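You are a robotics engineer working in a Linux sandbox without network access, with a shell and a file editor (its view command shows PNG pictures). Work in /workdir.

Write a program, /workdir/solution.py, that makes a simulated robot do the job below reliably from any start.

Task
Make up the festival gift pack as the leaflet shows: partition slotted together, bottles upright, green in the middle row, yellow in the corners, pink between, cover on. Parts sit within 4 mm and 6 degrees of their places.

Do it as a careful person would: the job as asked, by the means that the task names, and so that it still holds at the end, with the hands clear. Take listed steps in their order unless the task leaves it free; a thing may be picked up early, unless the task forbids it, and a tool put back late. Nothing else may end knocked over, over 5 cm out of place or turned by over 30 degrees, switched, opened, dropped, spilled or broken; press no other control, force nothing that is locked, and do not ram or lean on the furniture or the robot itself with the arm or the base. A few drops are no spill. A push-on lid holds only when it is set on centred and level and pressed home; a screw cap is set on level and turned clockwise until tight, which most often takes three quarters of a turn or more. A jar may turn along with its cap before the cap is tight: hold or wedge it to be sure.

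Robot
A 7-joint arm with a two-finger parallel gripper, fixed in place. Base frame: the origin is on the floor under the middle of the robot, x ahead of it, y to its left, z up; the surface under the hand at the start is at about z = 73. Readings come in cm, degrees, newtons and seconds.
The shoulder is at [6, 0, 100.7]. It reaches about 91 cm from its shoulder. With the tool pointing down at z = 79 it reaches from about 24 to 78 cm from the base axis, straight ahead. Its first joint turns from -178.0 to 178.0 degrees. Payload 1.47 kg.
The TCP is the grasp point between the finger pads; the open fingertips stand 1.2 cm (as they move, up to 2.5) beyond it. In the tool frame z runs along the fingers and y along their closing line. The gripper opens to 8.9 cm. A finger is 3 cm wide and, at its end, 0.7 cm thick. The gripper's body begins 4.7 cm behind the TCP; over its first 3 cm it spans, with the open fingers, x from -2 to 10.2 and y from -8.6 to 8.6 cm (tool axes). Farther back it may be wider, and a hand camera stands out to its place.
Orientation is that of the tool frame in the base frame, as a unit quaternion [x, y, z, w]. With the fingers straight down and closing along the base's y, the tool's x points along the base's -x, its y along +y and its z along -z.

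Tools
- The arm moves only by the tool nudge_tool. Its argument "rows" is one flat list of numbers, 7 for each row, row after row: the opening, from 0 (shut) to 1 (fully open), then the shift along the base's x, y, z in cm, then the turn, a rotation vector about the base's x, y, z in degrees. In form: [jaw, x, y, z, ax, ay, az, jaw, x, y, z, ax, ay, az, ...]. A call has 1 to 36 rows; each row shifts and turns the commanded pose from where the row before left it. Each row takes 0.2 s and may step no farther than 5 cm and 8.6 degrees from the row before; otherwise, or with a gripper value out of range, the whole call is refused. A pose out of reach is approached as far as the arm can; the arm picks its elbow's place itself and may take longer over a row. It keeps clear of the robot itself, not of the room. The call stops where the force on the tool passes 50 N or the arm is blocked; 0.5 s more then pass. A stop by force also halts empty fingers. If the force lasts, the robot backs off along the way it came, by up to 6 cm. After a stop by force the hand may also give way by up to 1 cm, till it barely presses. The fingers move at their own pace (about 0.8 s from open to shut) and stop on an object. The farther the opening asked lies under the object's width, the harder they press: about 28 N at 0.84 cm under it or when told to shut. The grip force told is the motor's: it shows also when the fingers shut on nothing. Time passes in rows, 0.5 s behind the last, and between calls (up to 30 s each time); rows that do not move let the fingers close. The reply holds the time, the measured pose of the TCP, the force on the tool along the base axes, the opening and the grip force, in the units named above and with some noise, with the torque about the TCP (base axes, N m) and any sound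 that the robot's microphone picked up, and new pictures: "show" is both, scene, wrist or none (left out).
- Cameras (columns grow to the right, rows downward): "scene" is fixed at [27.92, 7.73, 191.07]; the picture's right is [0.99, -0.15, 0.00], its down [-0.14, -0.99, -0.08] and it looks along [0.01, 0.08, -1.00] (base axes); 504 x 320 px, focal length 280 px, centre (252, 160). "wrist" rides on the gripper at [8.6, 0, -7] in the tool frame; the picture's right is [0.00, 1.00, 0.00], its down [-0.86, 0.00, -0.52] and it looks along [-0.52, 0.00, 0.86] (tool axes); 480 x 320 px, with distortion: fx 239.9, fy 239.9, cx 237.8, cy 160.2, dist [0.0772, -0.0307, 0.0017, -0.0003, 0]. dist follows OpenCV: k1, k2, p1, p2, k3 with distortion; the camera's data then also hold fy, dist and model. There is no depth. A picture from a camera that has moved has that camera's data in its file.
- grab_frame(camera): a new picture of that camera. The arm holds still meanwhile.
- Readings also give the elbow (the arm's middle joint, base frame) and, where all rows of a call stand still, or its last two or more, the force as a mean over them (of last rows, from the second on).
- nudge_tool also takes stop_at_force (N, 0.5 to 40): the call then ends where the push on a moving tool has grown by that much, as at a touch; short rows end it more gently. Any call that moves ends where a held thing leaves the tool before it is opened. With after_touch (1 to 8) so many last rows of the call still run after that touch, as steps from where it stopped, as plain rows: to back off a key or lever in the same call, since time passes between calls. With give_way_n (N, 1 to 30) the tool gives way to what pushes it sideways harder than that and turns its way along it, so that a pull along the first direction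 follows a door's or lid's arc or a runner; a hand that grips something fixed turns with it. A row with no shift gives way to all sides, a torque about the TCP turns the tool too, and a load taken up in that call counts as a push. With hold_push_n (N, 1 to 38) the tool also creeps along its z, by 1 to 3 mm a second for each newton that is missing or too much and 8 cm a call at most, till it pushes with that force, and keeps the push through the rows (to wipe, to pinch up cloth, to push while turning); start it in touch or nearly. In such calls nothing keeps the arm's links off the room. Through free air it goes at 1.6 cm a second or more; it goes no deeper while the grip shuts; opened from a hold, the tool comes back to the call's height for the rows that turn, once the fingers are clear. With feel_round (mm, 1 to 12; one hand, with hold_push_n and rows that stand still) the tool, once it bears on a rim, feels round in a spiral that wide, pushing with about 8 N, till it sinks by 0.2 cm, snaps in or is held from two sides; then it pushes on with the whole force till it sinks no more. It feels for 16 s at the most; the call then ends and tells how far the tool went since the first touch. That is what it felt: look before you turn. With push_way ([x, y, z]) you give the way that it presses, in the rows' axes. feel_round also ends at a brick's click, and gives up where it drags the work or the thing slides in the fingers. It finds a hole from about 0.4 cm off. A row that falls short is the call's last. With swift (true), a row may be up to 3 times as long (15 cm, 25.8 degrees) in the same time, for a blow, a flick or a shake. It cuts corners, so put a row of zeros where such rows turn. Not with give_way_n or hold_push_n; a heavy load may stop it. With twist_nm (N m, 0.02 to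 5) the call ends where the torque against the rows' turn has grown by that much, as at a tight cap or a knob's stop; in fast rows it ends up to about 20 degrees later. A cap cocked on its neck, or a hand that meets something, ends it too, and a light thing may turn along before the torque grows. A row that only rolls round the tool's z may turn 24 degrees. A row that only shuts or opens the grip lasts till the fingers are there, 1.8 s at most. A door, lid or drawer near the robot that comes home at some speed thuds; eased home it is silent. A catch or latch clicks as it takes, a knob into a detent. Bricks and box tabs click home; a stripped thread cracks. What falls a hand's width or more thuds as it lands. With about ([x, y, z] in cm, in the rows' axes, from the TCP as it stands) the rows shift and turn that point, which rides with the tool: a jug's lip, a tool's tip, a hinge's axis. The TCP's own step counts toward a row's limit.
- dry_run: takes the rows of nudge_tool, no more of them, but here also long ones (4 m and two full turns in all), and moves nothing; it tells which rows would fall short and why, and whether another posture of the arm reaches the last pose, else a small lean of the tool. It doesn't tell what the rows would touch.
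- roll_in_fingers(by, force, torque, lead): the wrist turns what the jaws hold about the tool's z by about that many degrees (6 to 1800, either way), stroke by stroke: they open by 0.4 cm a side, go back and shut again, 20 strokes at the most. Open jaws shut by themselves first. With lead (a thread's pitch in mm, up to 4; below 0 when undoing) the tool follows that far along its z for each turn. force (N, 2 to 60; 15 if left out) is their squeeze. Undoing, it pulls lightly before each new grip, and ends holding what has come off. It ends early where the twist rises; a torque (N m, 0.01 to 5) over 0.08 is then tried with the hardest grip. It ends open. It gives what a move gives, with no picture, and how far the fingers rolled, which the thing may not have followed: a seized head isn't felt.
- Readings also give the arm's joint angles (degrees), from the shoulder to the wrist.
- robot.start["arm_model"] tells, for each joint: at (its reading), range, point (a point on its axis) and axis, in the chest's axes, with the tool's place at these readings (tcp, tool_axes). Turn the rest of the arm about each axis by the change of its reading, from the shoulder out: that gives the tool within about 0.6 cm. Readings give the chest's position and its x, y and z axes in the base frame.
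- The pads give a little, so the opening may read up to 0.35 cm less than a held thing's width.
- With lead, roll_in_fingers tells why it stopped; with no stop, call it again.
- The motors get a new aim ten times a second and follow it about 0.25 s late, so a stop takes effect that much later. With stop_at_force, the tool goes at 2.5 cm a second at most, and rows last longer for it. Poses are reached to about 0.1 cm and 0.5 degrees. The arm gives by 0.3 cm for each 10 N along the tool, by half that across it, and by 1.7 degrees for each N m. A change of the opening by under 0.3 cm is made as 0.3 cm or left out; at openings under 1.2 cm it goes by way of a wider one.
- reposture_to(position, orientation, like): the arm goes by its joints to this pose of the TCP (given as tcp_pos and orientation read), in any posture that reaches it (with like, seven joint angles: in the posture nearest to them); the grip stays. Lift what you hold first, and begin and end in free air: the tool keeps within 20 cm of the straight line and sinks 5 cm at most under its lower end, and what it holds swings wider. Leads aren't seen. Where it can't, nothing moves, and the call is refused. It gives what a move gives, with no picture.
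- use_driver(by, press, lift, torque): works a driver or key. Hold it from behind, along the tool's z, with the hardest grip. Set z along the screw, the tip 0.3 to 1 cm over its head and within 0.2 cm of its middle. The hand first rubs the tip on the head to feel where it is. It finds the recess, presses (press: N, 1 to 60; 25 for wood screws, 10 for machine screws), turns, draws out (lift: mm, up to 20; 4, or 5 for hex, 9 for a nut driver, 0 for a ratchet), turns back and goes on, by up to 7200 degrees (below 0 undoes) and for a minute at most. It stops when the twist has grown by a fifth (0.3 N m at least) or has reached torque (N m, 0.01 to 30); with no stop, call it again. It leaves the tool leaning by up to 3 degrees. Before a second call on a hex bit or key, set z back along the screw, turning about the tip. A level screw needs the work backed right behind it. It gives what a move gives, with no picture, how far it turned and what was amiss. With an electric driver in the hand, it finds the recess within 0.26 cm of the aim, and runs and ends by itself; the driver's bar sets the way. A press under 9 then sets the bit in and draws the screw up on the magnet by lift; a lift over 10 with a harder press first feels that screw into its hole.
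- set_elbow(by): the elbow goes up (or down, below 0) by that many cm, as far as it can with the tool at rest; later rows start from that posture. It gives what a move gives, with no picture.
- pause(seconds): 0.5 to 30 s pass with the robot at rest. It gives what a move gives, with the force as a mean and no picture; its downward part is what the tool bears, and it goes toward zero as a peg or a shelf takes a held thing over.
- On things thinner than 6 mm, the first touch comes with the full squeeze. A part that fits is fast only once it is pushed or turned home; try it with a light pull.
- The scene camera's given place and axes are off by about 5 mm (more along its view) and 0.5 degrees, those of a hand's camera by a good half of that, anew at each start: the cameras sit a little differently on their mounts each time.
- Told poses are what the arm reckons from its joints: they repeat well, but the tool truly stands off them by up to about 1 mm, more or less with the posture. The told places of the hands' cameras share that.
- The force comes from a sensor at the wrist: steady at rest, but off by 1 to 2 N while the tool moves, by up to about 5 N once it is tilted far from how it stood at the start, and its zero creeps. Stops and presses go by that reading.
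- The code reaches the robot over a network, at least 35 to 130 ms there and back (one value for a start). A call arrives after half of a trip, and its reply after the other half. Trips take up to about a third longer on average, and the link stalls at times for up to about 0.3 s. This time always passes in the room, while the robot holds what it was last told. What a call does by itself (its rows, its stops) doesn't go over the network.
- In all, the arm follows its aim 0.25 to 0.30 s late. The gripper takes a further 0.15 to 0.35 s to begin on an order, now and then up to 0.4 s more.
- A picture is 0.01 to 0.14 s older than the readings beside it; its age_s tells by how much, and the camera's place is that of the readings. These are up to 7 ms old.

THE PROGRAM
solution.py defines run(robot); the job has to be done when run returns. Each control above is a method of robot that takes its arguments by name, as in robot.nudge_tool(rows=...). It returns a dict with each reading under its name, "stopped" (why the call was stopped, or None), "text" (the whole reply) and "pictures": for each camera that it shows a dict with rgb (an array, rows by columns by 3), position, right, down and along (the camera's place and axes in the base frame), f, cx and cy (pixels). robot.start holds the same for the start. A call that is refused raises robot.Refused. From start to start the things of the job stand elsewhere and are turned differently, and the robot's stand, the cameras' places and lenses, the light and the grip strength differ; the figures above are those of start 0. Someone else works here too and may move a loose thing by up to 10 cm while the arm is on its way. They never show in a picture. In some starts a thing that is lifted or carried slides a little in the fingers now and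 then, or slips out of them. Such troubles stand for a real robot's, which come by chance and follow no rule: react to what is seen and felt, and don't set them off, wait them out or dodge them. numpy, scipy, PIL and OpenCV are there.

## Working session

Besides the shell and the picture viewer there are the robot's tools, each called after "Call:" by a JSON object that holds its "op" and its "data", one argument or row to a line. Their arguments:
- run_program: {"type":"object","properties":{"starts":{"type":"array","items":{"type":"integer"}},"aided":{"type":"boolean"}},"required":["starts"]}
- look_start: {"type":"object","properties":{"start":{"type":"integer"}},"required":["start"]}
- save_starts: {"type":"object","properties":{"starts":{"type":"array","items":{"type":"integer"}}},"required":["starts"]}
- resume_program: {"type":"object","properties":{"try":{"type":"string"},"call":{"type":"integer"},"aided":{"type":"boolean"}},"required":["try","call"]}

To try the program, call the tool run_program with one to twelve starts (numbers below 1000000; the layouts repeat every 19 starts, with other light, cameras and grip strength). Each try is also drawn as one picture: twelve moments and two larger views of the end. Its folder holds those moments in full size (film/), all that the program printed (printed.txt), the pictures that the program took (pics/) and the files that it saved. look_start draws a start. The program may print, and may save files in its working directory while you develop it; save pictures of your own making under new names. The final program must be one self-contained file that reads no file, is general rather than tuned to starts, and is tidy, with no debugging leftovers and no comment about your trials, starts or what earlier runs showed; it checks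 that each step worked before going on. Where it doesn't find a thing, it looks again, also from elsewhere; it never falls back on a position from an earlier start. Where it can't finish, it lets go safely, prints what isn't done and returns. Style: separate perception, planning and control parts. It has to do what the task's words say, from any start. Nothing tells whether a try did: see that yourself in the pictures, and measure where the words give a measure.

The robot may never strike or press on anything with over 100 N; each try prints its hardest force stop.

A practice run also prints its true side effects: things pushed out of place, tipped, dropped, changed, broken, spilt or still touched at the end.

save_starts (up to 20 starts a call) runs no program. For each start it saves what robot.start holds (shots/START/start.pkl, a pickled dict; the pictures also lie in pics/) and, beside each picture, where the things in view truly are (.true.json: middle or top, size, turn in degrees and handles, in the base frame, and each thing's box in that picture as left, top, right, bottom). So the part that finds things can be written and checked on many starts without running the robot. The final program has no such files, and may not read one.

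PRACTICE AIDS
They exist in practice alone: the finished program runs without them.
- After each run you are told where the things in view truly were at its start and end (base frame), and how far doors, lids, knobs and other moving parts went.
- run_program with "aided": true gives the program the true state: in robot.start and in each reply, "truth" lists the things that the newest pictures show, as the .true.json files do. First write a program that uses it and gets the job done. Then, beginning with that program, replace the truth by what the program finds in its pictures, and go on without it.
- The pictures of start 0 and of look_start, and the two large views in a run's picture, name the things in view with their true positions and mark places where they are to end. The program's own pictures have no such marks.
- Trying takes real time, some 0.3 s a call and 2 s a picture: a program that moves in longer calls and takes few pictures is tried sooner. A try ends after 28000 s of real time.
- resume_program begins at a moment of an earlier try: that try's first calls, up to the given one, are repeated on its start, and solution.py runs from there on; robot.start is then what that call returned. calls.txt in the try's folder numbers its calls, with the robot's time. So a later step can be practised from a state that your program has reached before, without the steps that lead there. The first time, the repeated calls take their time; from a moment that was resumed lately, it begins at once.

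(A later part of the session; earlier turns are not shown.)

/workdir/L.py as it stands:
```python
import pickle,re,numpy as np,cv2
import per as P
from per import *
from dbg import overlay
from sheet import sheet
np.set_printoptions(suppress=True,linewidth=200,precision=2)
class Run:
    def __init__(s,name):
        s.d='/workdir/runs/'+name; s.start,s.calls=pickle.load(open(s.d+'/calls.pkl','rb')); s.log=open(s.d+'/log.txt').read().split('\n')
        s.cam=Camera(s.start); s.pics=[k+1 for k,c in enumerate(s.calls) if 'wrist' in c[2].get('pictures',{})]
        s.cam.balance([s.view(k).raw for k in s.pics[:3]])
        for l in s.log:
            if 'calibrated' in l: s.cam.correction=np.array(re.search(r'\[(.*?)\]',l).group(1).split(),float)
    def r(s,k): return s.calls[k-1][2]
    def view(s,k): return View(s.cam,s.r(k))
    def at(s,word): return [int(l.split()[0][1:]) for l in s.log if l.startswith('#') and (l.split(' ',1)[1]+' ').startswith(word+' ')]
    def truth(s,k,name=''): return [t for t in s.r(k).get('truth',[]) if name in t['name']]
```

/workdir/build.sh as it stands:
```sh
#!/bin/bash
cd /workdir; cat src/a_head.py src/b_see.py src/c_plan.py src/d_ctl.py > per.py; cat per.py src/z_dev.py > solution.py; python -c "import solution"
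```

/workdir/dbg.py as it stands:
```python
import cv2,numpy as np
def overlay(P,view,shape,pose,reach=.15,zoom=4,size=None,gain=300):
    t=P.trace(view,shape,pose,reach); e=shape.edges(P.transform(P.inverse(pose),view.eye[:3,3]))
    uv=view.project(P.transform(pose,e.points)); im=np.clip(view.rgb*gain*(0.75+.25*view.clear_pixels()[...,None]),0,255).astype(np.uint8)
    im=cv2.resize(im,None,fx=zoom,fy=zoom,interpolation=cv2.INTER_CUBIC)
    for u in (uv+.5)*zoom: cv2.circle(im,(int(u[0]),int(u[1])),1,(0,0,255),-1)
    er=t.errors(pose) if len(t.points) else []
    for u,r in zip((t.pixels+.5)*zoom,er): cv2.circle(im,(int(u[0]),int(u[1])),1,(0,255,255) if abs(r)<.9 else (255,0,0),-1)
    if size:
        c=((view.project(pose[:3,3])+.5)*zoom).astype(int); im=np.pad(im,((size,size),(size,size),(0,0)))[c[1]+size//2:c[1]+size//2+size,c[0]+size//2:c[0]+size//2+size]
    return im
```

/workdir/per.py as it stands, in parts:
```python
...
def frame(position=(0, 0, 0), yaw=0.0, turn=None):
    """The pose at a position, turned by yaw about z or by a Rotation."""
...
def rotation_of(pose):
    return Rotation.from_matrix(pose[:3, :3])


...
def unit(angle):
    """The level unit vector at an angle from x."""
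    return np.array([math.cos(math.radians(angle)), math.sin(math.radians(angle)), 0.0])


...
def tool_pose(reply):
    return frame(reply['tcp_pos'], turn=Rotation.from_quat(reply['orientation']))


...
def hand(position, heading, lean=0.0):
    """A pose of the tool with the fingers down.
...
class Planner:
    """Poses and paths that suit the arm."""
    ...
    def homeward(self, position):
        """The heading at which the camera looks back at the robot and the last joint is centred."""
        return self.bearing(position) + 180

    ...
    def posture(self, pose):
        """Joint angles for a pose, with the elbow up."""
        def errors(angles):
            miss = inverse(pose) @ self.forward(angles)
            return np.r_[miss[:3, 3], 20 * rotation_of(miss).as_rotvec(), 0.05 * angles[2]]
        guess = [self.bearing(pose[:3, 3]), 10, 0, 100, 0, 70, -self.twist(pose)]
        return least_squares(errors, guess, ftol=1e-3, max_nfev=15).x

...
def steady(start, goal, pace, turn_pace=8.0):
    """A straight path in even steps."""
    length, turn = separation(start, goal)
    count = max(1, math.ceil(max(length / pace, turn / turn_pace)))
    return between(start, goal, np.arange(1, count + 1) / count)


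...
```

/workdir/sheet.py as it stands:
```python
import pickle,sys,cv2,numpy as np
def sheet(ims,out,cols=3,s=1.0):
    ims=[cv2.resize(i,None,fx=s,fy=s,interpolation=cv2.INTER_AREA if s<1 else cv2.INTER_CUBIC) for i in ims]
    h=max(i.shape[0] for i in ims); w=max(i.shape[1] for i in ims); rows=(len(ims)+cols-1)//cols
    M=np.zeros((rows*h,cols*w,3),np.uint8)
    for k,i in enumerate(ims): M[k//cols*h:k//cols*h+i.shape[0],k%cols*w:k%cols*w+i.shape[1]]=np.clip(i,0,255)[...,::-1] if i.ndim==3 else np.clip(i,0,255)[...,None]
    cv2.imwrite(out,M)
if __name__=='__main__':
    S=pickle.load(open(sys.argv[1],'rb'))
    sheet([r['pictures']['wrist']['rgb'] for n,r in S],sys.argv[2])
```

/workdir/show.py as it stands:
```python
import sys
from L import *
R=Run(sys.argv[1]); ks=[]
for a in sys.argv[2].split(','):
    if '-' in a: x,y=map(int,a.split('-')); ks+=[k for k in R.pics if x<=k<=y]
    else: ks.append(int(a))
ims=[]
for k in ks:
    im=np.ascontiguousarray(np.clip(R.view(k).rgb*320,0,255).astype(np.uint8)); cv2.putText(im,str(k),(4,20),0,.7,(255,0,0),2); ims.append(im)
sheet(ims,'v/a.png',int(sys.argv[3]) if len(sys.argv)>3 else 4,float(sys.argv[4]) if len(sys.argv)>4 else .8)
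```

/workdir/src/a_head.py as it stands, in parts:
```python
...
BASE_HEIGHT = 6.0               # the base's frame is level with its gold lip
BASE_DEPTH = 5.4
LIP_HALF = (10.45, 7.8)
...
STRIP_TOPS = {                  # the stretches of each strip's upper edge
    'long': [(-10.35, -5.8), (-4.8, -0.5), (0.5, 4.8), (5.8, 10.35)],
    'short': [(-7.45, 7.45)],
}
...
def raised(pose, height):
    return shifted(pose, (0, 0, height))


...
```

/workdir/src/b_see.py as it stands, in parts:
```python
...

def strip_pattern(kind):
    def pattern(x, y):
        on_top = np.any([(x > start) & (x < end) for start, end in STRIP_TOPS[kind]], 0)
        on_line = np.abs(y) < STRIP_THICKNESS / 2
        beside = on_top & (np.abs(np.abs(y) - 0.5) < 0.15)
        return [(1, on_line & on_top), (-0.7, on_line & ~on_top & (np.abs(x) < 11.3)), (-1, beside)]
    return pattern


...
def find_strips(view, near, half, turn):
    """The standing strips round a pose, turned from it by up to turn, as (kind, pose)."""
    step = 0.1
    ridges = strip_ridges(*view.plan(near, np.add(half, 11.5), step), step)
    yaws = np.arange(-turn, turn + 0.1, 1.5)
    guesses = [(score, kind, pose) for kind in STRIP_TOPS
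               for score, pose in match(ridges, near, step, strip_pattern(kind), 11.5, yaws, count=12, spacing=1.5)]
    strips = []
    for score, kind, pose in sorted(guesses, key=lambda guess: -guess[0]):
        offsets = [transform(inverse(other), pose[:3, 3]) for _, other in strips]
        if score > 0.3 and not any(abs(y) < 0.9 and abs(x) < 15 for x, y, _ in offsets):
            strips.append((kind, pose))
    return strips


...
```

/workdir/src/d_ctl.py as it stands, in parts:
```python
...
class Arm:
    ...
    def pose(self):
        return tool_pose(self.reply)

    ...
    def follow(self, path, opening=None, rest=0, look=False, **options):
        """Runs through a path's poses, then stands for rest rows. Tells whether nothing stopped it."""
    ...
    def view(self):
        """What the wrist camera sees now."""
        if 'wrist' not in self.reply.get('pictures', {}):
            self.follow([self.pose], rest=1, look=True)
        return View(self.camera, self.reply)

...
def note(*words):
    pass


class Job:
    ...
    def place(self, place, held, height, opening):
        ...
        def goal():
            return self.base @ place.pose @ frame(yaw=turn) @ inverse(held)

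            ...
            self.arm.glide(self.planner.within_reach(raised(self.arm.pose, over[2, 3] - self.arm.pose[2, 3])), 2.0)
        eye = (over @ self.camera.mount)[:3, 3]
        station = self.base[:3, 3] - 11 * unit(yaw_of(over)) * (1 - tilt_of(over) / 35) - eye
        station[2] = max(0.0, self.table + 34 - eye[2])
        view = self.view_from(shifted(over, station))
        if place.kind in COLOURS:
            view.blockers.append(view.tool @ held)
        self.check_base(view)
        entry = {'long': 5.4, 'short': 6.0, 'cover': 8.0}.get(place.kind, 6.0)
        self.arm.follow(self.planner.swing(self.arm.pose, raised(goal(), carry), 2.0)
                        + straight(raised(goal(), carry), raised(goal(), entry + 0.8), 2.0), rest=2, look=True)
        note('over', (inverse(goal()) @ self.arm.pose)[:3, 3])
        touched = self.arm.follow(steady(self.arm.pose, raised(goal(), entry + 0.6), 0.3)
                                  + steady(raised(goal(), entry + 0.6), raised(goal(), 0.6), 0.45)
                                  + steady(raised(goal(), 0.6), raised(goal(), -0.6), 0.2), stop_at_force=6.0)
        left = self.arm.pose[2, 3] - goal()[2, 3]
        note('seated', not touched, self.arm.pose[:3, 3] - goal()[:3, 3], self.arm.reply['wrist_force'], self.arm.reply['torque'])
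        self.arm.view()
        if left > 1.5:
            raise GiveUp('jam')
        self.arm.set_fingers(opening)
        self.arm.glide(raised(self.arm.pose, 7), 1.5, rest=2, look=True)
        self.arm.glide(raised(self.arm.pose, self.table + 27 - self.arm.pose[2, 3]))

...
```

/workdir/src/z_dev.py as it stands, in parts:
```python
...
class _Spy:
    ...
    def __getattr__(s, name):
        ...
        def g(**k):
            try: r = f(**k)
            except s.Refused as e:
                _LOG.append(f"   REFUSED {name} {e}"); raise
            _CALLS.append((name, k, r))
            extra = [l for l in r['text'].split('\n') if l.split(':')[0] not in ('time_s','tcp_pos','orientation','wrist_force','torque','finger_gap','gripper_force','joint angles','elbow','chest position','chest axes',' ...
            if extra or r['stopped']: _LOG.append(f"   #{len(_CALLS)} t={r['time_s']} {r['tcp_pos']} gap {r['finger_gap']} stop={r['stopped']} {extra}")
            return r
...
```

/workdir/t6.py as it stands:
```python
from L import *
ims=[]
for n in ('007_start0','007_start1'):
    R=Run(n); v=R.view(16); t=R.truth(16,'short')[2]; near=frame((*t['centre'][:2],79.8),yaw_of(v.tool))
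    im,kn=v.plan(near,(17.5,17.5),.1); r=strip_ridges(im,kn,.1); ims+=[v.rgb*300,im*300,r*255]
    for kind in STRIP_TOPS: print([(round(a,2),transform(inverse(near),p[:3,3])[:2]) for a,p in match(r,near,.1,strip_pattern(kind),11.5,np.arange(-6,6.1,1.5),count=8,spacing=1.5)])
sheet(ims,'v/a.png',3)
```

```bash
cd /workdir && python - <<'E'
s=open('src/b_see.py').read()
s=s.replace('''        return [(1, on_line & on_top), (-0.7, on_line & ~on_top & (np.abs(x) < 11.3)), (-1, beside)]''','''        past = [(-0.6, on_line & (side * x > end + 0.3) & (side * x < end + 2.0)) for side in (1, -1)]
        return [(1, on_line & on_top), (-1, beside)] + past''')
s=s.replace('''def strip_pattern(kind):
    def pattern(x, y):
        on_top = np.any([(x > start) & (x < end) for start, end in STRIP_TOPS[kind]], 0)''','''def strip_pattern(kind):
    end = STRIP_TOPS[kind][-1][1]

    def pattern(x, y):
        on_top = np.any([(x > low) & (x < high) for low, high in STRIP_TOPS[kind]], 0)''')
s=s.replace("np.add(half, 11.5)","np.add(half, 12.5)").replace("strip_pattern(kind), 11.5,","strip_pattern(kind), 12.5,")
open('src/b_see.py','w').write(s)
s=open('src/a_head.py').read()
s=s.replace("BASE_DEPTH = 5.4","BASE_DEPTH = 5.2")
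open('src/a_head.py','w').write(s)
s=open('src/d_ctl.py').read()
a=s.index("        touched = self.arm.follow(steady("); b=s.index("        self.arm.view()\n        if left")
s=s[:a]+'''        for force in (8, 8, 14, 14, 20):
            now = self.arm.pose[2, 3] - goal()[2, 3]
            slow = raised(goal(), min(now, 0.6))
            touched = self.arm.follow(steady(raised(goal(), now), slow, 0.45) + steady(slow, raised(goal(), -0.6), 0.2), stop_at_force=force)
            left = self.arm.pose[2, 3] - goal()[2, 3]
            note('seated', not touched, self.arm.pose[:3, 3] - goal()[:3, 3], self.arm.reply['wrist_force'], self.arm.reply['torque'])
            if left < 0.4 or abs(now - left) < 0.1 and left < 1.5:
                break
'''+s[b:]
s=s.replace("'long': 5.4,","'long': 5.2,")
open('src/d_ctl.py','w').write(s)
s=open('src/z_dev.py').read()
s=s.replace('''stop={r['stopped']} {extra}")''','''stop={(r['stopped'] or '')[:60]} {[e[:150] for e in extra if not e.startswith('stopped in row')]}")''')
s=s.replace("if extra or r['stopped']:","extra=[e for e in extra if 'changed by as much' not in e]\n            if extra or r['stopped'] and 'changed by as much' not in r['stopped']:")
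open('src/z_dev.py','w').write(s)
E
./build.sh; sed -i 's/11.5,np.arange/12.5,np.arange/' t6.py; python t6.py
```

```text
[(0.87, array([0. , 2.2])), (0.8, array([0.1, 4.5])), (0.71, array([-2.9, -4.6])), (0.7, array([ 2.5, -4.6])), (0.68, array([-1.3, -4.6])), (0.67, array([ 2.7, -0.1])), (0.67, array([ 0.9, -4.6])), (0.67, array([ 2.7, -2.4]))]
[(0.9, array([-0.1,  0. ])), (0.89, array([-0.1, -4.6])), (0.88, array([-0.1, -2.3])), (0.6, array([2.7, 2.1])), (0.59, array([ 1.5, -2.3])), (0.57, array([ 2.7, -4.7])), (0.55, array([-2.2, -4.6])), (0.55, array([1.5, 0. ]))]
[(0.88, array([-0.1,  4.5])), (0.87, array([0. , 2.2])), (0.74, array([ 2.6, -4.7])), (0.71, array([-2.9, -4.6])), (0.69, array([ 0.5, -4.7])), (0.68, array([-1.1, -4.7])), (0.65, array([ 2.7, -0.1])), (0.64, array([-2.8, -0.1]))]
[(0.92, array([-0.1, -4.7])), (0.86, array([ 0. , -0.1])), (0.75, array([-0.2, -2.4])), (0.59, array([ 2.5, -4.8])), (0.55, array([-3.4, -4.7])), (0.55, array([2.7, 4.4])), (0.54, array([2.7, 2.1])), (0.54, array([ 1.3, -2.3]))]
```

Call:
{"op": "run_program", "data": {
  "starts": [0,1],
  "aided": true
}}

```text
start 0: the program ran to its end; ended at 81 s after 30 calls; force stops 0; side effects: gift long is still touched; picture: runs/010_start0/film.png
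truly, at the start (base frame, cm): gift pack base middle [31.3, 34.1, 76.0], turned 71.0 degrees; gift pack cover middle [16.3, 65.4, 79.5], turned -38.0 degrees; long partition strip middle [8.3, 55.0, 76.8], turned -38.0 degrees; long partition strip middle [9.7, 56.8, 76.8], turned -38.0 degrees; short partition strip middle [4.1, 49.6, 76.8], turned -38.0 degrees; short partition strip middle [5.5, 51.4, 76.8], turned -38.0 degrees; short partition strip middle [6.9, 53.2, 76.8], turned -38.0 degrees; mango sherbet bottle middle [49.2, 1.7, 80.0], turned 72.0 degrees; rose sherbet bottle middle [54.8, -4.0, 80.0], turned 63.0 degrees; rose sherbet bottle middle [60.3, 1.3, 80.0], turned 45.0 degrees; mango sherbet bottle middle [54.6, 7.0, 80.0], turned 54.0 degrees; khus sherbet bottle middle [41.6, 7.7, 80.0], turned -62.0 degrees; khus sherbet bottle middle [48.9, 14.6, 80.0], turned 51.0 degrees; khus sherbet bottle middle [54.5, 18.0, 80.0], turned 45.0 degrees; khus sherbet bottle middle [59.9, 23.4, 80.0], turned 27.0 degrees; mango sherbet bottle middle [60.1, 12.3, 80.0], turned 36.0 degrees
truly, at the end (base frame, cm): gift pack base middle [31.5, 34.6, 76.0], turned 71.0 degrees; gift pack cover middle [16.3, 65.4, 79.5], turned -38.0 degrees; long partition strip middle [33.8, 33.6, 80.1], turned -109.0 degrees; long partition strip middle [9.7, 56.8, 76.8], turned -38.0 degrees; short partition strip middle [4.1, 49.6, 76.8], turned -38.0 degrees; short partition strip middle [5.5, 51.4, 76.8], turned -38.0 degrees; short partition strip middle [6.9, 53.2, 76.8], turned -38.0 degrees; mango sherbet bottle middle [49.2, 1.7, 80.0], turned 72.0 degrees; rose sherbet bottle middle [54.8, -4.0, 80.0], turned 63.0 degrees; rose sherbet bottle middle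 [60.3, 1.3, 80.0], turned 45.0 degrees; mango sherbet bottle middle [54.6, 7.0, 80.0], turned 54.0 degrees; khus sherbet bottle middle [41.6, 7.7, 80.0], turned -62.0 degrees; khus sherbet bottle middle [48.9, 14.6, 80.0], turned 51.0 degrees; khus sherbet bottle middle [54.5, 18.0, 80.0], turned 45.0 degrees; khus sherbet bottle middle [59.9, 23.4, 80.0], turned 27.0 degrees; mango sherbet bottle middle [60.1, 12.3, 80.0], turned 36.0 degrees
Not done: jam
30 calls

start 1: the program ran to its end; ended at 454 s after 190 calls; force stops 0; side effects: none; picture: runs/010_start1/film.png
truly, at the start (base frame, cm): gift pack base middle [30.6, 48.5, 76.0], turned -130.0 degrees; gift pack cover middle [13.9, 79.0, 79.5], turned -44.0 degrees; long partition strip middle [4.9, 69.5, 76.8], turned -44.0 degrees; long partition strip middle [6.5, 71.2, 76.8], turned -44.0 degrees; short partition strip middle [0.1, 64.5, 76.8], turned -44.0 degrees; short partition strip middle [1.7, 66.2, 76.8], turned -44.0 degrees; short partition strip middle [3.3, 67.9, 76.8], turned -44.0 degrees; mango sherbet bottle middle [45.9, 14.9, 80.0], turned 66.0 degrees; rose sherbet bottle middle [52.5, 8.5, 80.0], turned -124.0 degrees; rose sherbet bottle middle [56.8, 13.4, 80.0], turned 39.0 degrees; mango sherbet bottle middle [51.8, 19.7, 80.0], turned 48.0 degrees; khus sherbet bottle middle [40.9, 21.2, 80.0], turned 12.0 degrees; khus sherbet bottle middle [46.8, 25.9, 80.0], turned 57.0 degrees; khus sherbet bottle middle [52.8, 30.6, 80.0], turned 39.0 degrees; khus sherbet bottle middle [58.7, 35.4, 80.0], turned 21.0 degrees; mango sherbet bottle middle [57.8, 24.4, 80.0], turned 30.0 degrees
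truly, at the end (base frame, cm): gift pack base middle [30.4, 48.5, 76.0], turned -130.0 degrees; gift pack cover middle [14.0, 79.1, 79.5], turned -44.0 degrees; long partition strip middle [32.5, 46.8, 76.8], turned -130.0 degrees; long partition strip middle [28.5, 50.3, 76.8], turned -130.0 degrees; short partition strip middle [30.4, 48.6, 76.8], turned -40.0 degrees; short partition strip middle [27.0, 44.6, 76.8], turned -40.0 degrees; short partition strip middle [33.9, 52.5, 76.8], turned -40.0 degrees; mango sherbet bottle middle [45.9, 14.9, 80.0], turned 66.0 degrees; rose sherbet bottle middle [52.5, 8.5, 80.0], turned -124.0 degrees; rose sherbet bottle middle [36.1, 47.2, 80.0], turned 82.0 degrees; mango sherbet bottle middle [51.8, 19.7, 80.0], turned 48.0 degrees; khus sherbet bottle middle [35.7, 54.6, 80.0], turned 43.0 degrees; khus sherbet bottle middle [32.2, 50.5, 80.0], turned 87.0 degrees; khus sherbet bottle middle [28.7, 46.6, 80.0], turned 70.0 degrees; khus sherbet bottle middle [25.4, 42.6, 80.0], turned 54.0 degrees; mango sherbet bottle middle [57.8, 24.4, 80.0], turned 30.0 degrees
Not done: no bottle
190 calls
```

```bash
cd /workdir && cat runs/010_start0/log.txt | cut -c1-200; grep -vE "strips|over|gripped" runs/010_start1/log.txt | cut -c1-150 | tail -48; grep bottles runs/010_start1/log.txt; python show.py 010_start0 17-30 4
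```

```text
#14 calibrated [ 0.44  0.14  0.01 -0.05  0.08  0.09] [[31.25 34.18 79.07] yaw -109.2 tilt 0.0 sup 0.97 n 1628 sd [0.   0.   0.01 0.   0.   0.02]]
#16 strips ((short [ 3.94 49.52 79.87] -38.45) (short [ 5.47 51.38 79.87] -38.45) (short [ 6.85 53.21 79.87] -38.45) (long [ 8.17 54.97 79.87] -38.45) (long [ 9.56 56.81 79.87] -38.45))
#17 strip [[ 8.24 54.97 79.87] yaw -37.9 tilt 0.0 sup 0.92 n 99 sd [0.01 0.01 0.   0.   0.   0.05]]
#18 strip hover 0 [[ 8.15 55.02 79.87] yaw -37.8 tilt 0.0 sup 0.77 n 75 sd [0.01 0.01 0.   0.   0.   0.05]]
#20 gripped 0.28
#23 base [[31.23 34.24 79.07] yaw -109.2 tilt 0.0 sup 0.96 n 221 sd [0.01 0.01 0.   0.   0.   0.06]]
#24 over [-0.06 -0.05 -6.05]
#25 seated True [0.14 0.08 4.8 ] (0.10 0.00 -0.20) (0.01 0.01 -0.01)
#26 seated True [-0.05 -0.03  4.38] (0.10 -0.10 0.00) (-0.03 0.03 0.00)
#27 seated True [ 0.03 -0.11  3.35] (-1.00 -2.80 2.20) (0.08 -0.03 0.05)
#28 seated True [-0.04  0.01  3.22] (-1.10 -3.10 2.10) (0.09 -0.03 0.06)
#29 seated True [-0.05  0.05  3.14] (-0.40 -0.70 0.80) (0.07 -0.05 0.05)
#14 calibrated [ 0.06 -0.44  0.29 -0.1  -0.25  0.15] [[30.45 48.56 78.98] yaw -130.3 tilt 0.0 sup 0.95 n 1641 sd [0.   0.   0.01 0.   0.   0.03]]
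#17 strip [[ 4.71 69.58 79.78] yaw -43.7 tilt 0.0 sup 0.91 n 98 sd [0.02 0.01 0.   0.   0.   0.05]]
#23 base [[30.49 48.56 78.98] yaw -130.2 tilt 0.0 sup 0.94 n 218 sd [0.01 0.01 0.   0.   0.   0.06]]
#25 seated True [ 0.1   0.09 -0.03] (0.10 -0.80 1.20) (0.05 -0.05 -0.01)
#32 strip [[ 6.3  71.25 79.78] yaw -43.6 tilt 0.0 sup 0.86 n 93 sd [0.02 0.01 0.   0.   0.   0.05]]
#34 touched
#38 strip [[ 6.33 71.23 79.78] yaw -43.7 tilt 0.0 sup 0.90 n 97 sd [0.02 0.01 0.   0.   0.   0.05]]
#44 base [[30.47 48.55 78.98] yaw -130.2 tilt 0.0 sup 0.97 n 217 sd [0.01 0.01 0.   0.   0.   0.06]]
#46 seated True [0.04 0.08 0.  ] (0.30 -0.80 1.00) (0.03 -0.05 -0.01)
#53 strip [[-0.03 64.52 79.78] yaw -43.7 tilt 0.0 sup 0.96 n 75 sd [0.03 0.01 0.   0.   0.   0.08]]
#59 base [[30.38 48.55 78.98] yaw -130.2 tilt 0.0 sup 0.90 n 228 sd [0.01 0.01 0.   0.   0.   0.06]]
#61 seated True [0.   0.03 2.46] (0.20 0.40 -0.10) (-0.06 0.02 0.00)
#62 seated True [0.01 0.09 0.02] (-0.10 -0.20 0.70) (-0.04 0.02 0.01)
#69 strip [[ 1.53 66.19 79.78] yaw -43.7 tilt 0.0 sup 0.96 n 75 sd [0.03 0.01 0.   0.   0.   0.09]]
#75 base [[30.39 48.56 78.98] yaw -130.1 tilt 0.0 sup 0.93 n 236 sd [0.01 0.01 0.   0.   0.   0.06]]
#77 seated True [ 0.09  0.06 -0.05] (-0.30 -0.10 0.50) (-0.08 -0.05 -0.01)
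#84 strip [[ 3.1  67.86 79.78] yaw -43.6 tilt 0.0 sup 0.96 n 75 sd [0.03 0.01 0.   0.   0.   0.08]]
#90 base [[30.34 48.63 78.98] yaw -130.4 tilt 0.0 sup 0.86 n 208 sd [0.01 0.01 0.   0.   0.   0.06]]
#92 seated True [ 0.06  0.1  -0.04] (0.00 0.10 0.50) (0.00 0.03 0.01)
#99 bottles ((green [40.87 21.27 86.08] 1.00) (green [46.7  26.06 85.78] 1.00) (green [52.77 30.77 85.97] 0.94) (green [58.74 35.5  85.91] 0.94) (pink
#102 cap 0 [[46.83 26.02 85.94] yaw -0.0 tilt 0.0 sup 0.86 n 77 sd [0.02 0.01 0.03 0.   0.   0.  ]]
#106 base [[30.31 48.62 78.98] yaw -130.3 tilt 0.0 sup 0.91 n 193 sd [0.01 0.01 0.   0.   0.   0.07]]
#108 seated False [ 0.07  0.06 -0.26] (0.10 -0.60 2.80) (-0.11 0.11 0.01)
#115 cap 0 [[52.76 30.78 85.94] yaw -0.0 tilt 0.0 sup 0.87 n 78 sd [0.01 0.01 0.03 0.   0.   0.  ]]
#119 base [[30.34 48.63 78.98] yaw -130.3 tilt 0.0 sup 0.90 n 188 sd [0.01 0.01 0.   0.   0.   0.07]]
#121 seated False [ 0.04  0.07 -0.23] (-0.40 -1.50 4.70) (-0.14 0.13 0.03)
#128 cap 0 [[40.88 21.28 85.99] yaw -0.0 tilt 0.0 sup 0.88 n 79 sd [0.02 0.01 0.03 0.   0.   0.  ]]
#132 base [[30.34 48.64 78.98] yaw -130.3 tilt 0.0 sup 0.85 n 179 sd [0.01 0.01 0.   0.   0.   0.07]]
#134 seated False [ 0.08 -0.01 -0.21] (-0.20 -0.80 3.00) (-0.08 0.07 0.01)
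#141 cap 0 [[58.68 35.53 85.89] yaw -0.0 tilt 0.0 sup 0.83 n 75 sd [0.01 0.01 0.02 0.   0.   0.  ]]
#145 base [[30.32 48.64 78.98] yaw -130.3 tilt 0.0 sup 0.89 n 180 sd [0.01 0.01 0.   0.   0.   0.07]]
#147 seated False [ 0.02  0.08 -0.25] (-1.20 -1.20 4.60) (-0.10 0.22 0.03)
#154 cap 0 [[56.84 13.53 85.93] yaw -0.0 tilt 0.0 sup 0.90 n 82 sd [0.01 0.01 0.02 0.   0.   0.  ]]
#158 base [[30.31 48.63 78.98] yaw -130.3 tilt 0.0 sup 0.86 n 184 sd [0.01 0.01 0.   0.   0.   0.07]]
#160 seated False [-0.01  0.08 -0.24] (-0.60 -0.90 3.10) (-0.09 0.04 0.01)
#167 cap 0 [[62.77 18.3  85.97] yaw -0.0 tilt 0.0 sup 0.91 n 83 sd [0.01 0.01 0.02 0.   0.   0.  ]]
#171 base [[30.32 48.63 78.98] yaw -130.4 tilt 0.0 sup 0.84 n 159 sd [0.01 0.01 0.   0.   0.   0.07]]
#173 seated False [-0.01  0.09 -0.19] (-0.80 -1.40 4.80) (-0.09 0.08 0.01)
#180 cap 12 [[70.58 22.79 85.95] yaw -0.0 tilt 0.0 sup 0.88 n 91 sd [0.01 0.01 0.03 0.   0.   0.  ]]
#184 base [[30.34 48.66 78.98] yaw -130.4 tilt 0.0 sup 0.90 n 146 sd [0.01 0.01 0.   0.   0.   0.06]]
#186 seated False [ 0.07  0.14 -0.21] (0.10 -1.70 4.50) (-0.10 0.14 0.03)
#99 bottles ((green [40.87 21.27 86.08] 1.00) (green [46.7  26.06 85.78] 1.00) (green [52.77 30.77 85.97] 0.94) (green [58.74 35.5  85.91] 0.94) (pink [56.74 13.46 86.  ] 0.91) (pink [62.7  18.28 86.2 ] 0.99) (pink [70.57 22.7  85.95] 1.00) (yellow [45.86 15.05 86.08] 0.90) (yellow [51.76 19.77 86.18] 0.84) (yellow [65.24 30.39 85.84] 0.82) (yellow [57.72 24.49 86.45] 0.88))
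```

View /workdir/v/a.png

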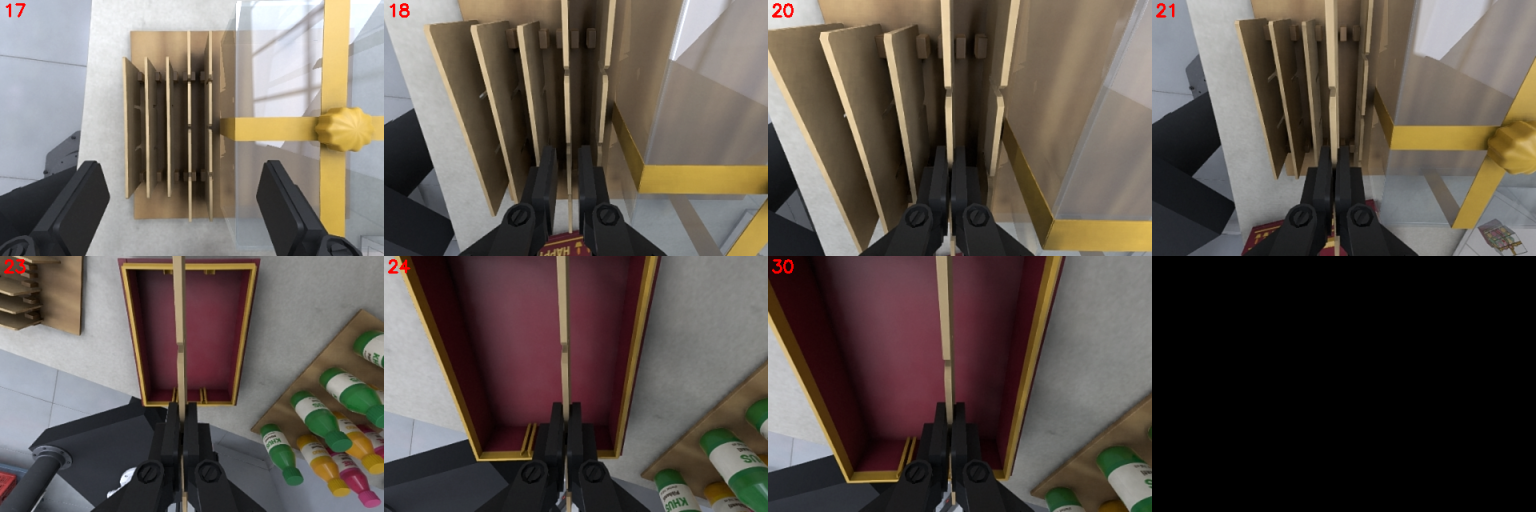

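```bash
cd /workdir && cat per.py > solution.py && cat >> solution.py <<'E'
np.set_printoptions(suppress=True, linewidth=220, precision=2)
def run(robot):
    pl=Planner(robot.start); g=hand((31,34,100),pl.homeward(np.array([31,34,100]))+20)
    out=[]
    r=robot.reposture_to(position=g[:3,3].tolist(),orientation=rotation_of(g).as_quat().tolist(),like=pl.posture(g).tolist())
    c=[g]
    def rep(name,r):
        T=tool_pose(r); out.append(f"{name} {T[:3,3]-c[0][:3,3]} {(rotation_of(T)*rotation_of(c[0]).inv()).as_rotvec(degrees=True)} {r['joint angles']}")
    rep('post',r)
    def go(name,row,n=1,rest=0,**k):
        r=robot.nudge_tool(rows=[.5,*row]*n+[.5,0,0,0,0,0,0]*rest,**k)
        c[0]=frame(c[0][:3,3]+n*np.array(row[:3]),turn=Rotation.from_rotvec(n*np.array(row[3:],float),degrees=True)*rotation_of(c[0])); rep(name,r)
    for i in range(4): go('zero',[0]*6,2)
    for i in range(5): go('x.03',[.03,0,0,0,0,0])
    for i in range(5): go('y-.1',[0,-.1,0,0,0,0])
    for i in range(6): go('rx.1',[0,0,0,.1,0,0])
    for i in range(4): go('rz-.3',[0,0,0,0,0,-.3])
    for i in range(3):
        go('down',[0,0,-.45,0,0,0],8,stop_at_force=8); go('down',[0,0,-.45,0,0,0],8,stop_at_force=8); go('zero',[0]*6,2); go('up',[0,0,1.8,0,0,0],4)
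    for i in range(3):
        go('side',[3,0,0,0,0,5],4); go('zero',[0]*6,2); go('back',[-3,0,0,0,0,-5],4); go('zero',[0]*6,2)
    open('log.txt','w').write('\n'.join(out)+'\n')
E
```

```text
(no output)
```

Call:
{"op": "run_program", "data": {
  "starts": [0],
  "aided": true
}}

```text
start 0: the program ran to its end; ended at 62 s after 49 calls; force stops 0; side effects: none; picture: runs/011_start0/film.png
truly, at the start (base frame, cm): gift pack base middle [31.3, 34.1, 76.0], turned 71.0 degrees; gift pack cover middle [16.3, 65.4, 79.5], turned -38.0 degrees; long partition strip middle [8.3, 55.0, 76.8], turned -38.0 degrees; long partition strip middle [9.7, 56.8, 76.8], turned -38.0 degrees; short partition strip middle [4.1, 49.6, 76.8], turned -38.0 degrees; short partition strip middle [5.5, 51.4, 76.8], turned -38.0 degrees; short partition strip middle [6.9, 53.2, 76.8], turned -38.0 degrees; mango sherbet bottle middle [49.2, 1.7, 80.0], turned 72.0 degrees; rose sherbet bottle middle [54.8, -4.0, 80.0], turned 63.0 degrees; rose sherbet bottle middle [60.3, 1.3, 80.0], turned 45.0 degrees; mango sherbet bottle middle [54.6, 7.0, 80.0], turned 54.0 degrees; khus sherbet bottle middle [41.6, 7.7, 80.0], turned -62.0 degrees; khus sherbet bottle middle [48.9, 14.6, 80.0], turned 51.0 degrees; khus sherbet bottle middle [54.5, 18.0, 80.0], turned 45.0 degrees; khus sherbet bottle middle [59.9, 23.4, 80.0], turned 27.0 degrees; mango sherbet bottle middle [60.1, 12.3, 80.0], turned 36.0 degrees
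truly, at the end (base frame, cm): gift pack base middle [31.3, 34.1, 76.0], turned 71.0 degrees; gift pack cover middle [16.3, 65.4, 79.5], turned -38.0 degrees; long partition strip middle [8.3, 55.0, 76.8], turned -38.0 degrees; long partition strip middle [9.7, 56.8, 76.8], turned -38.0 degrees; short partition strip middle [4.1, 49.6, 76.8], turned -38.0 degrees; short partition strip middle [5.5, 51.4, 76.8], turned -38.0 degrees; short partition strip middle [6.9, 53.2, 76.8], turned -38.0 degrees; mango sherbet bottle middle [49.2, 1.7, 80.0], turned 72.0 degrees; rose sherbet bottle middle [54.8, -4.0, 80.0], turned 63.0 degrees; rose sherbet bottle middle [60.3, 1.3, 80.0], turned 45.0 degrees; mango sherbet bottle middle [54.6, 7.0, 80.0], turned 54.0 degrees; khus sherbet bottle middle [41.6, 7.7, 80.0], turned -62.0 degrees; khus sherbet bottle middle [48.9, 14.6, 80.0], turned 51.0 degrees; khus sherbet bottle middle [54.5, 18.0, 80.0], turned 45.0 degrees; khus sherbet bottle middle [59.9, 23.4, 80.0], turned 27.0 degrees; mango sherbet bottle middle [60.1, 12.3, 80.0], turned 36.0 degrees
```

```bash
cd /workdir && cat runs/011_start0/log.txt
```

```text
post [-0.01  0.03 -0.05] [-0.25 -0.05 -0.13] [52.6, -10.1, 1.1, 122.4, 0.0, 67.8, -19.9]
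zero [ 0.    0.01 -0.04] [-0.25 -0.05 -0.13] [52.7, -10.1, 1.0, 122.4, 0.0, 67.8, -19.9]
zero [ 0.    0.01 -0.04] [-0.25 -0.05 -0.13] [52.7, -10.1, 1.0, 122.4, 0.0, 67.8, -19.9]
zero [ 0.    0.01 -0.04] [-0.25 -0.05 -0.13] [52.7, -10.1, 1.0, 122.4, 0.0, 67.8, -19.9]
zero [ 0.    0.01 -0.04] [-0.25 -0.05 -0.13] [52.7, -10.1, 1.0, 122.4, 0.0, 67.8, -19.9]
x.03 [-0.03  0.01 -0.04] [-0.25 -0.05 -0.13] [52.7, -10.1, 1.0, 122.4, 0.0, 67.8, -19.9]
x.03 [-0.06  0.01 -0.04] [-0.25 -0.05 -0.13] [52.7, -10.1, 1.0, 122.4, 0.0, 67.8, -19.9]
x.03 [ 0.03  0.   -0.04] [-0.25 -0.05 -0.13] [52.6, -10.0, 0.9, 122.3, 0.0, 67.8, -20.1]
x.03 [-0.02  0.01 -0.04] [-0.25 -0.05 -0.13] [52.6, -10.0, 1.0, 122.3, 0.0, 67.8, -20.1]
x.03 [-0.05  0.01 -0.04] [-0.25 -0.05 -0.13] [52.6, -10.0, 1.0, 122.3, 0.0, 67.8, -20.1]
y-.1 [-0.04 -0.02 -0.04] [-0.09 -0.07 -0.13] [52.6, -10.2, 0.9, 122.5, 0.0, 67.8, -20.1]
y-.1 [ 0.07 -0.02 -0.03] [-0.25 -0.05 -0.13] [52.5, -10.3, 0.8, 122.5, 0.0, 67.8, -20.3]
y-.1 [ 0.02 -0.01 -0.05] [-0.25 -0.05 -0.13] [52.5, -10.5, 0.8, 122.7, 0.0, 67.8, -20.4]
y-.1 [ 0.02  0.09 -0.05] [-0.25 -0.05 -0.13] [52.5, -10.4, 0.8, 122.7, 0.0, 67.8, -20.4]
y-.1 [ 0.01  0.07 -0.03] [-0.25 -0.05 -0.13] [52.4, -10.6, 0.8, 122.9, 0.0, 67.8, -20.4]
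rx.1 [ 0.01  0.08 -0.03] [-0.35 -0.05 -0.13] [52.4, -10.6, 0.8, 122.9, 0.0, 67.8, -20.4]
rx.1 [-0.02 -0.06 -0.05] [ 0.03 -0.11 -0.13] [52.4, -11.2, 0.6, 123.5, 0.2, 67.3, -20.7]
rx.1 [-0.02 -0.04 -0.04] [-0.   -0.21 -0.13] [52.4, -11.1, 0.6, 123.5, 0.2, 67.3, -20.7]
rx.1 [-0.02 -0.04 -0.04] [-0.1  -0.21 -0.13] [52.4, -11.2, 0.6, 123.5, 0.2, 67.3, -20.7]
rx.1 [-0.02 -0.04 -0.04] [-0.2  -0.21 -0.13] [52.4, -11.2, 0.6, 123.5, 0.2, 67.3, -20.7]
rx.1 [-0.02 -0.05 -0.04] [-0.3  -0.21 -0.13] [52.4, -11.2, 0.6, 123.5, 0.2, 67.3, -20.7]
rz-.3 [-0.02 -0.05 -0.04] [-0.3  -0.2   0.17] [52.4, -11.2, 0.6, 123.5, 0.2, 67.3, -20.7]
rz-.3 [-0.01  0.01 -0.05] [ 0.11 -0.18  0.06] [52.3, -11.4, 0.6, 123.9, 0.5, 66.8, -20.4]
rz-.3 [-0.01  0.01 -0.06] [ 0.11 -0.18  0.36] [52.3, -11.4, 0.6, 123.9, 0.5, 66.8, -20.4]
rz-.3 [-0.01  0.01 -0.06] [ 0.18 -0.27  0.08] [52.3, -11.4, 0.7, 123.9, 0.5, 66.8, -19.9]
down [ 0.01 -0.04  0.01] [ 0.18 -0.27  0.08] [52.0, -9.9, 0.9, 128.3, 0.5, 60.8, -20.0]
down [ 0.01 -0.02  0.01] [ 0.04 -0.09  0.09] [51.7, -7.4, 1.2, 132.0, 0.5, 54.8, -20.0]
zero [ 0.01 -0.02 -0.  ] [ 0.04 -0.09  0.09] [51.7, -7.4, 1.2, 132.0, 0.5, 54.8, -20.0]
up [-0.06 -0.02  0.09] [ 0.11 -0.18  0.08] [51.2, -11.5, 1.6, 123.7, 0.7, 67.1, -20.1]
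down [-0.    0.01 -0.01] [ 0.04 -0.09  0.09] [50.9, -9.7, 1.9, 128.1, 0.7, 61.0, -20.1]
down [-0.   -0.02 -0.03] [ 0.04 -0.09  0.09] [50.7, -7.4, 2.2, 132.0, 0.7, 54.9, -20.1]
zero [ 0.01 -0.01  0.02] [ 0.04 -0.09  0.09] [50.7, -7.5, 2.2, 132.0, 0.7, 54.9, -20.1]
up [-0.02 -0.05  0.07] [ 0.04 -0.09  0.09] [50.2, -11.5, 2.6, 123.7, 0.9, 67.1, -20.3]
down [0.03 0.   0.01] [ 0.04 -0.09  0.09] [49.9, -9.8, 2.8, 128.1, 0.9, 61.0, -20.3]
down [ 0.03  0.02 -0.05] [ 0.04 -0.09  0.09] [49.7, -7.3, 3.1, 131.9, 0.8, 54.8, -20.3]
zero [ 0.03  0.02 -0.01] [ 0.04 -0.09  0.09] [49.7, -7.4, 3.1, 131.9, 0.9, 54.8, -20.3]
up [-0.02 -0.06 -0.  ] [ 0.04 -0.09  0.09] [49.2, -11.5, 3.5, 123.8, 1.1, 67.1, -20.4]
side [ 0.03  0.07 -0.01] [-0.01  0.22  0.01] [44.0, 4.8, -2.3, 105.7, 0.9, 69.4, -51.1]
zero [-0.01  0.05 -0.  ] [-0.09  0.14 -0.08] [44.0, 4.7, -2.3, 106.0, 0.8, 69.3, -50.9]
back [-0.   -0.05 -0.05] [ 0.04 -0.09  0.09] [48.0, -11.4, 4.5, 123.8, 1.3, 67.0, -20.6]
zero [ 0.04 -0.01 -0.04] [0.07 0.07 0.25] [48.0, -11.2, 4.5, 123.6, 1.4, 67.1, -20.8]
side [ 0.03 -0.04 -0.05] [-0.01  0.22 -0.08] [42.9, 4.7, -1.2, 106.0, 0.8, 69.3, -51.0]
zero [-0.02 -0.02 -0.04] [ 0.07  0.15 -0.24] [42.9, 4.6, -1.2, 106.1, 0.8, 69.2, -50.9]
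back [-0.03 -0.06  0.01] [ 0.13 -0.02  0.09] [52.8, -11.4, 0.0, 123.8, 0.5, 67.1, -19.9]
zero [ 0.02  0.04 -0.01] [0.16 0.14 0.09] [52.8, -11.2, 0.1, 123.6, 0.5, 67.1, -20.0]
side [ 0.03 -0.04 -0.06] [-0.09 -0.02  0.08] [47.4, 4.5, -5.8, 106.3, 1.0, 68.9, -51.3]
zero [-0.02 -0.03 -0.04] [-0.08 -0.18  0.  ] [47.4, 4.4, -5.8, 106.4, 0.9, 68.8, -51.2]
back [-0.06 -0.02  0.01] [ 0.04 -0.08 -0.23] [51.4, -11.4, 1.5, 123.8, 0.6, 67.0, -19.6]
zero [ 0.02 -0.02  0.01] [ 0.13 -0.02 -0.17] [51.4, -11.3, 1.4, 123.6, 0.7, 67.1, -19.9]
```

```bash
cd /workdir && cat per.py > solution.py && cat >> solution.py <<'E'
np.set_printoptions(suppress=True, linewidth=220, precision=2)
def run(robot):
    out=[]; d=unit(70.8); n=unit(160.8)
    def go(name,v,rest=3,**k):
        r=robot.nudge_tool(rows=[0,*v,0,0,0]+[0]*7*rest,**k); F=np.array(r.get('mean force',r['wrist_force'])); T=np.array(r['torque']); p=np.array(r['tcp_pos'])
        out.append(f"{name} s {p@d:.2f} n {p@n:.2f} z {p[2]:.2f} F {F@d:.2f} {F@n:.2f} {F[2]:.2f} T {T@d:.2f} {T@n:.2f} {T[2]:.2f} {r['stopped'] or ''}"); return r
    go('shift',d*0.6); r=go('dn',[0,0,-.5],show='wrist'); out.append(str([k for k in r]))
    for i in range(9): go('dn',[0,0,-.1])
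    go('up',[0,0,1.4],show='wrist')
    open('log.txt','w').write('\n'.join(out)+'\n')
E
```

```text
(no output)
```

Call:
{"op": "resume_program", "data": {
  "try": "010_start0",
  "call": 24,
  "aided": true
}}

```text
start 0: the program ran to its end; ended at 90 s after 12 calls; force stops 0; side effects: gift long is still touched; picture: runs/012_start0/film.png
truly, at the start (base frame, cm): gift pack base middle [31.3, 34.1, 76.0], turned 71.0 degrees; gift pack cover middle [16.3, 65.4, 79.5], turned -38.0 degrees; long partition strip middle [8.3, 55.0, 76.8], turned -38.0 degrees; long partition strip middle [9.7, 56.8, 76.8], turned -38.0 degrees; short partition strip middle [4.1, 49.6, 76.8], turned -38.0 degrees; short partition strip middle [5.5, 51.4, 76.8], turned -38.0 degrees; short partition strip middle [6.9, 53.2, 76.8], turned -38.0 degrees; mango sherbet bottle middle [49.2, 1.7, 80.0], turned 72.0 degrees; rose sherbet bottle middle [54.8, -4.0, 80.0], turned 63.0 degrees; rose sherbet bottle middle [60.3, 1.3, 80.0], turned 45.0 degrees; mango sherbet bottle middle [54.6, 7.0, 80.0], turned 54.0 degrees; khus sherbet bottle middle [41.6, 7.7, 80.0], turned -62.0 degrees; khus sherbet bottle middle [48.9, 14.6, 80.0], turned 51.0 degrees; khus sherbet bottle middle [54.5, 18.0, 80.0], turned 45.0 degrees; khus sherbet bottle middle [59.9, 23.4, 80.0], turned 27.0 degrees; mango sherbet bottle middle [60.1, 12.3, 80.0], turned 36.0 degrees
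truly, at the end (base frame, cm): gift pack base middle [31.3, 34.1, 76.0], turned 71.0 degrees; gift pack cover middle [16.3, 65.4, 79.5], turned -38.0 degrees; long partition strip middle [33.9, 33.9, 82.9], turned -109.0 degrees; long partition strip middle [9.7, 56.8, 76.8], turned -38.0 degrees; short partition strip middle [4.1, 49.6, 76.8], turned -38.0 degrees; short partition strip middle [5.5, 51.4, 76.8], turned -38.0 degrees; short partition strip middle [6.9, 53.2, 76.8], turned -38.0 degrees; mango sherbet bottle middle [49.2, 1.7, 80.0], turned 72.0 degrees; rose sherbet bottle middle [54.8, -4.0, 80.0], turned 63.0 degrees; rose sherbet bottle middle [60.3, 1.3, 80.0], turned 45.0 degrees; mango sherbet bottle middle [54.6, 7.0, 80.0], turned 54.0 degrees; khus sherbet bottle middle [41.6, 7.7, 80.0], turned -62.0 degrees; khus sherbet bottle middle [48.9, 14.6, 80.0], turned 51.0 degrees; khus sherbet bottle middle [54.5, 18.0, 80.0], turned 45.0 degrees; khus sherbet bottle middle [59.9, 23.4, 80.0], turned 27.0 degrees; mango sherbet bottle middle [60.1, 12.3, 80.0], turned 36.0 degrees
```

```bash
cd /workdir && cat runs/012_start0/log.txt; ls runs/012_start0/pics | tail -4; cat > t8.py <<'E'
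from L import *
R=Run('008_start0'); ims=[]
for k in (56,58):
    v=R.view(k); ims.append(cv2.resize(np.clip(v.rgb*600,0,255)[60:230,0:480],None,fx=3,fy=3,interpolation=cv2.INTER_CUBIC))
sheet(ims,'v/a.png',1)
E
python t8.py
```

```text
shift s 43.25 n -20.80 z 86.83 F -0.05 0.15 -0.04 T 0.02 0.01 -0.01 
dn s 43.27 n -20.81 z 86.30 F 0.06 0.08 -0.04 T -0.01 0.02 -0.01 
['stopped', 'text', 'time_s', 'tcp_pos', 'orientation', 'wrist_force', 'mean force', 'torque', 'finger_gap', 'gripper_force', 'joint angles', 'elbow', "joints allow a turn about the tool's z of", 'chest position', 'chest axes', 'truth', 'pictures']
dn s 43.25 n -20.79 z 86.19 F 0.05 0.12 0.07 T -0.00 0.01 0.01 
dn s 43.27 n -20.82 z 86.08 F -0.00 0.10 0.05 T -0.03 0.01 0.01 
dn s 43.29 n -20.84 z 85.98 F -0.04 0.12 0.03 T -0.03 -0.02 0.00 
dn s 43.29 n -20.83 z 85.89 F -0.01 0.11 0.36 T -0.01 -0.09 -0.01 
dn s 43.30 n -20.84 z 85.85 F -0.01 0.11 1.66 T -0.02 -0.19 0.00 
dn s 43.31 n -20.85 z 85.84 F -0.75 0.20 2.75 T -0.02 -0.22 0.00 
dn s 43.31 n -20.84 z 85.81 F -1.20 0.30 3.91 T 0.03 -0.31 0.02 
dn s 43.27 n -20.88 z 85.71 F -1.57 0.64 4.84 T 0.04 -0.38 0.05 
dn s 43.30 n -20.83 z 85.65 F -2.10 0.29 5.26 T -0.02 -0.37 0.01 
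up s 43.24 n -20.80 z 86.74 F -0.06 0.21 0.06 T -0.00 0.01 -0.01 
037_wrist.json
037_wrist.png
050_wrist.json
050_wrist.png
```

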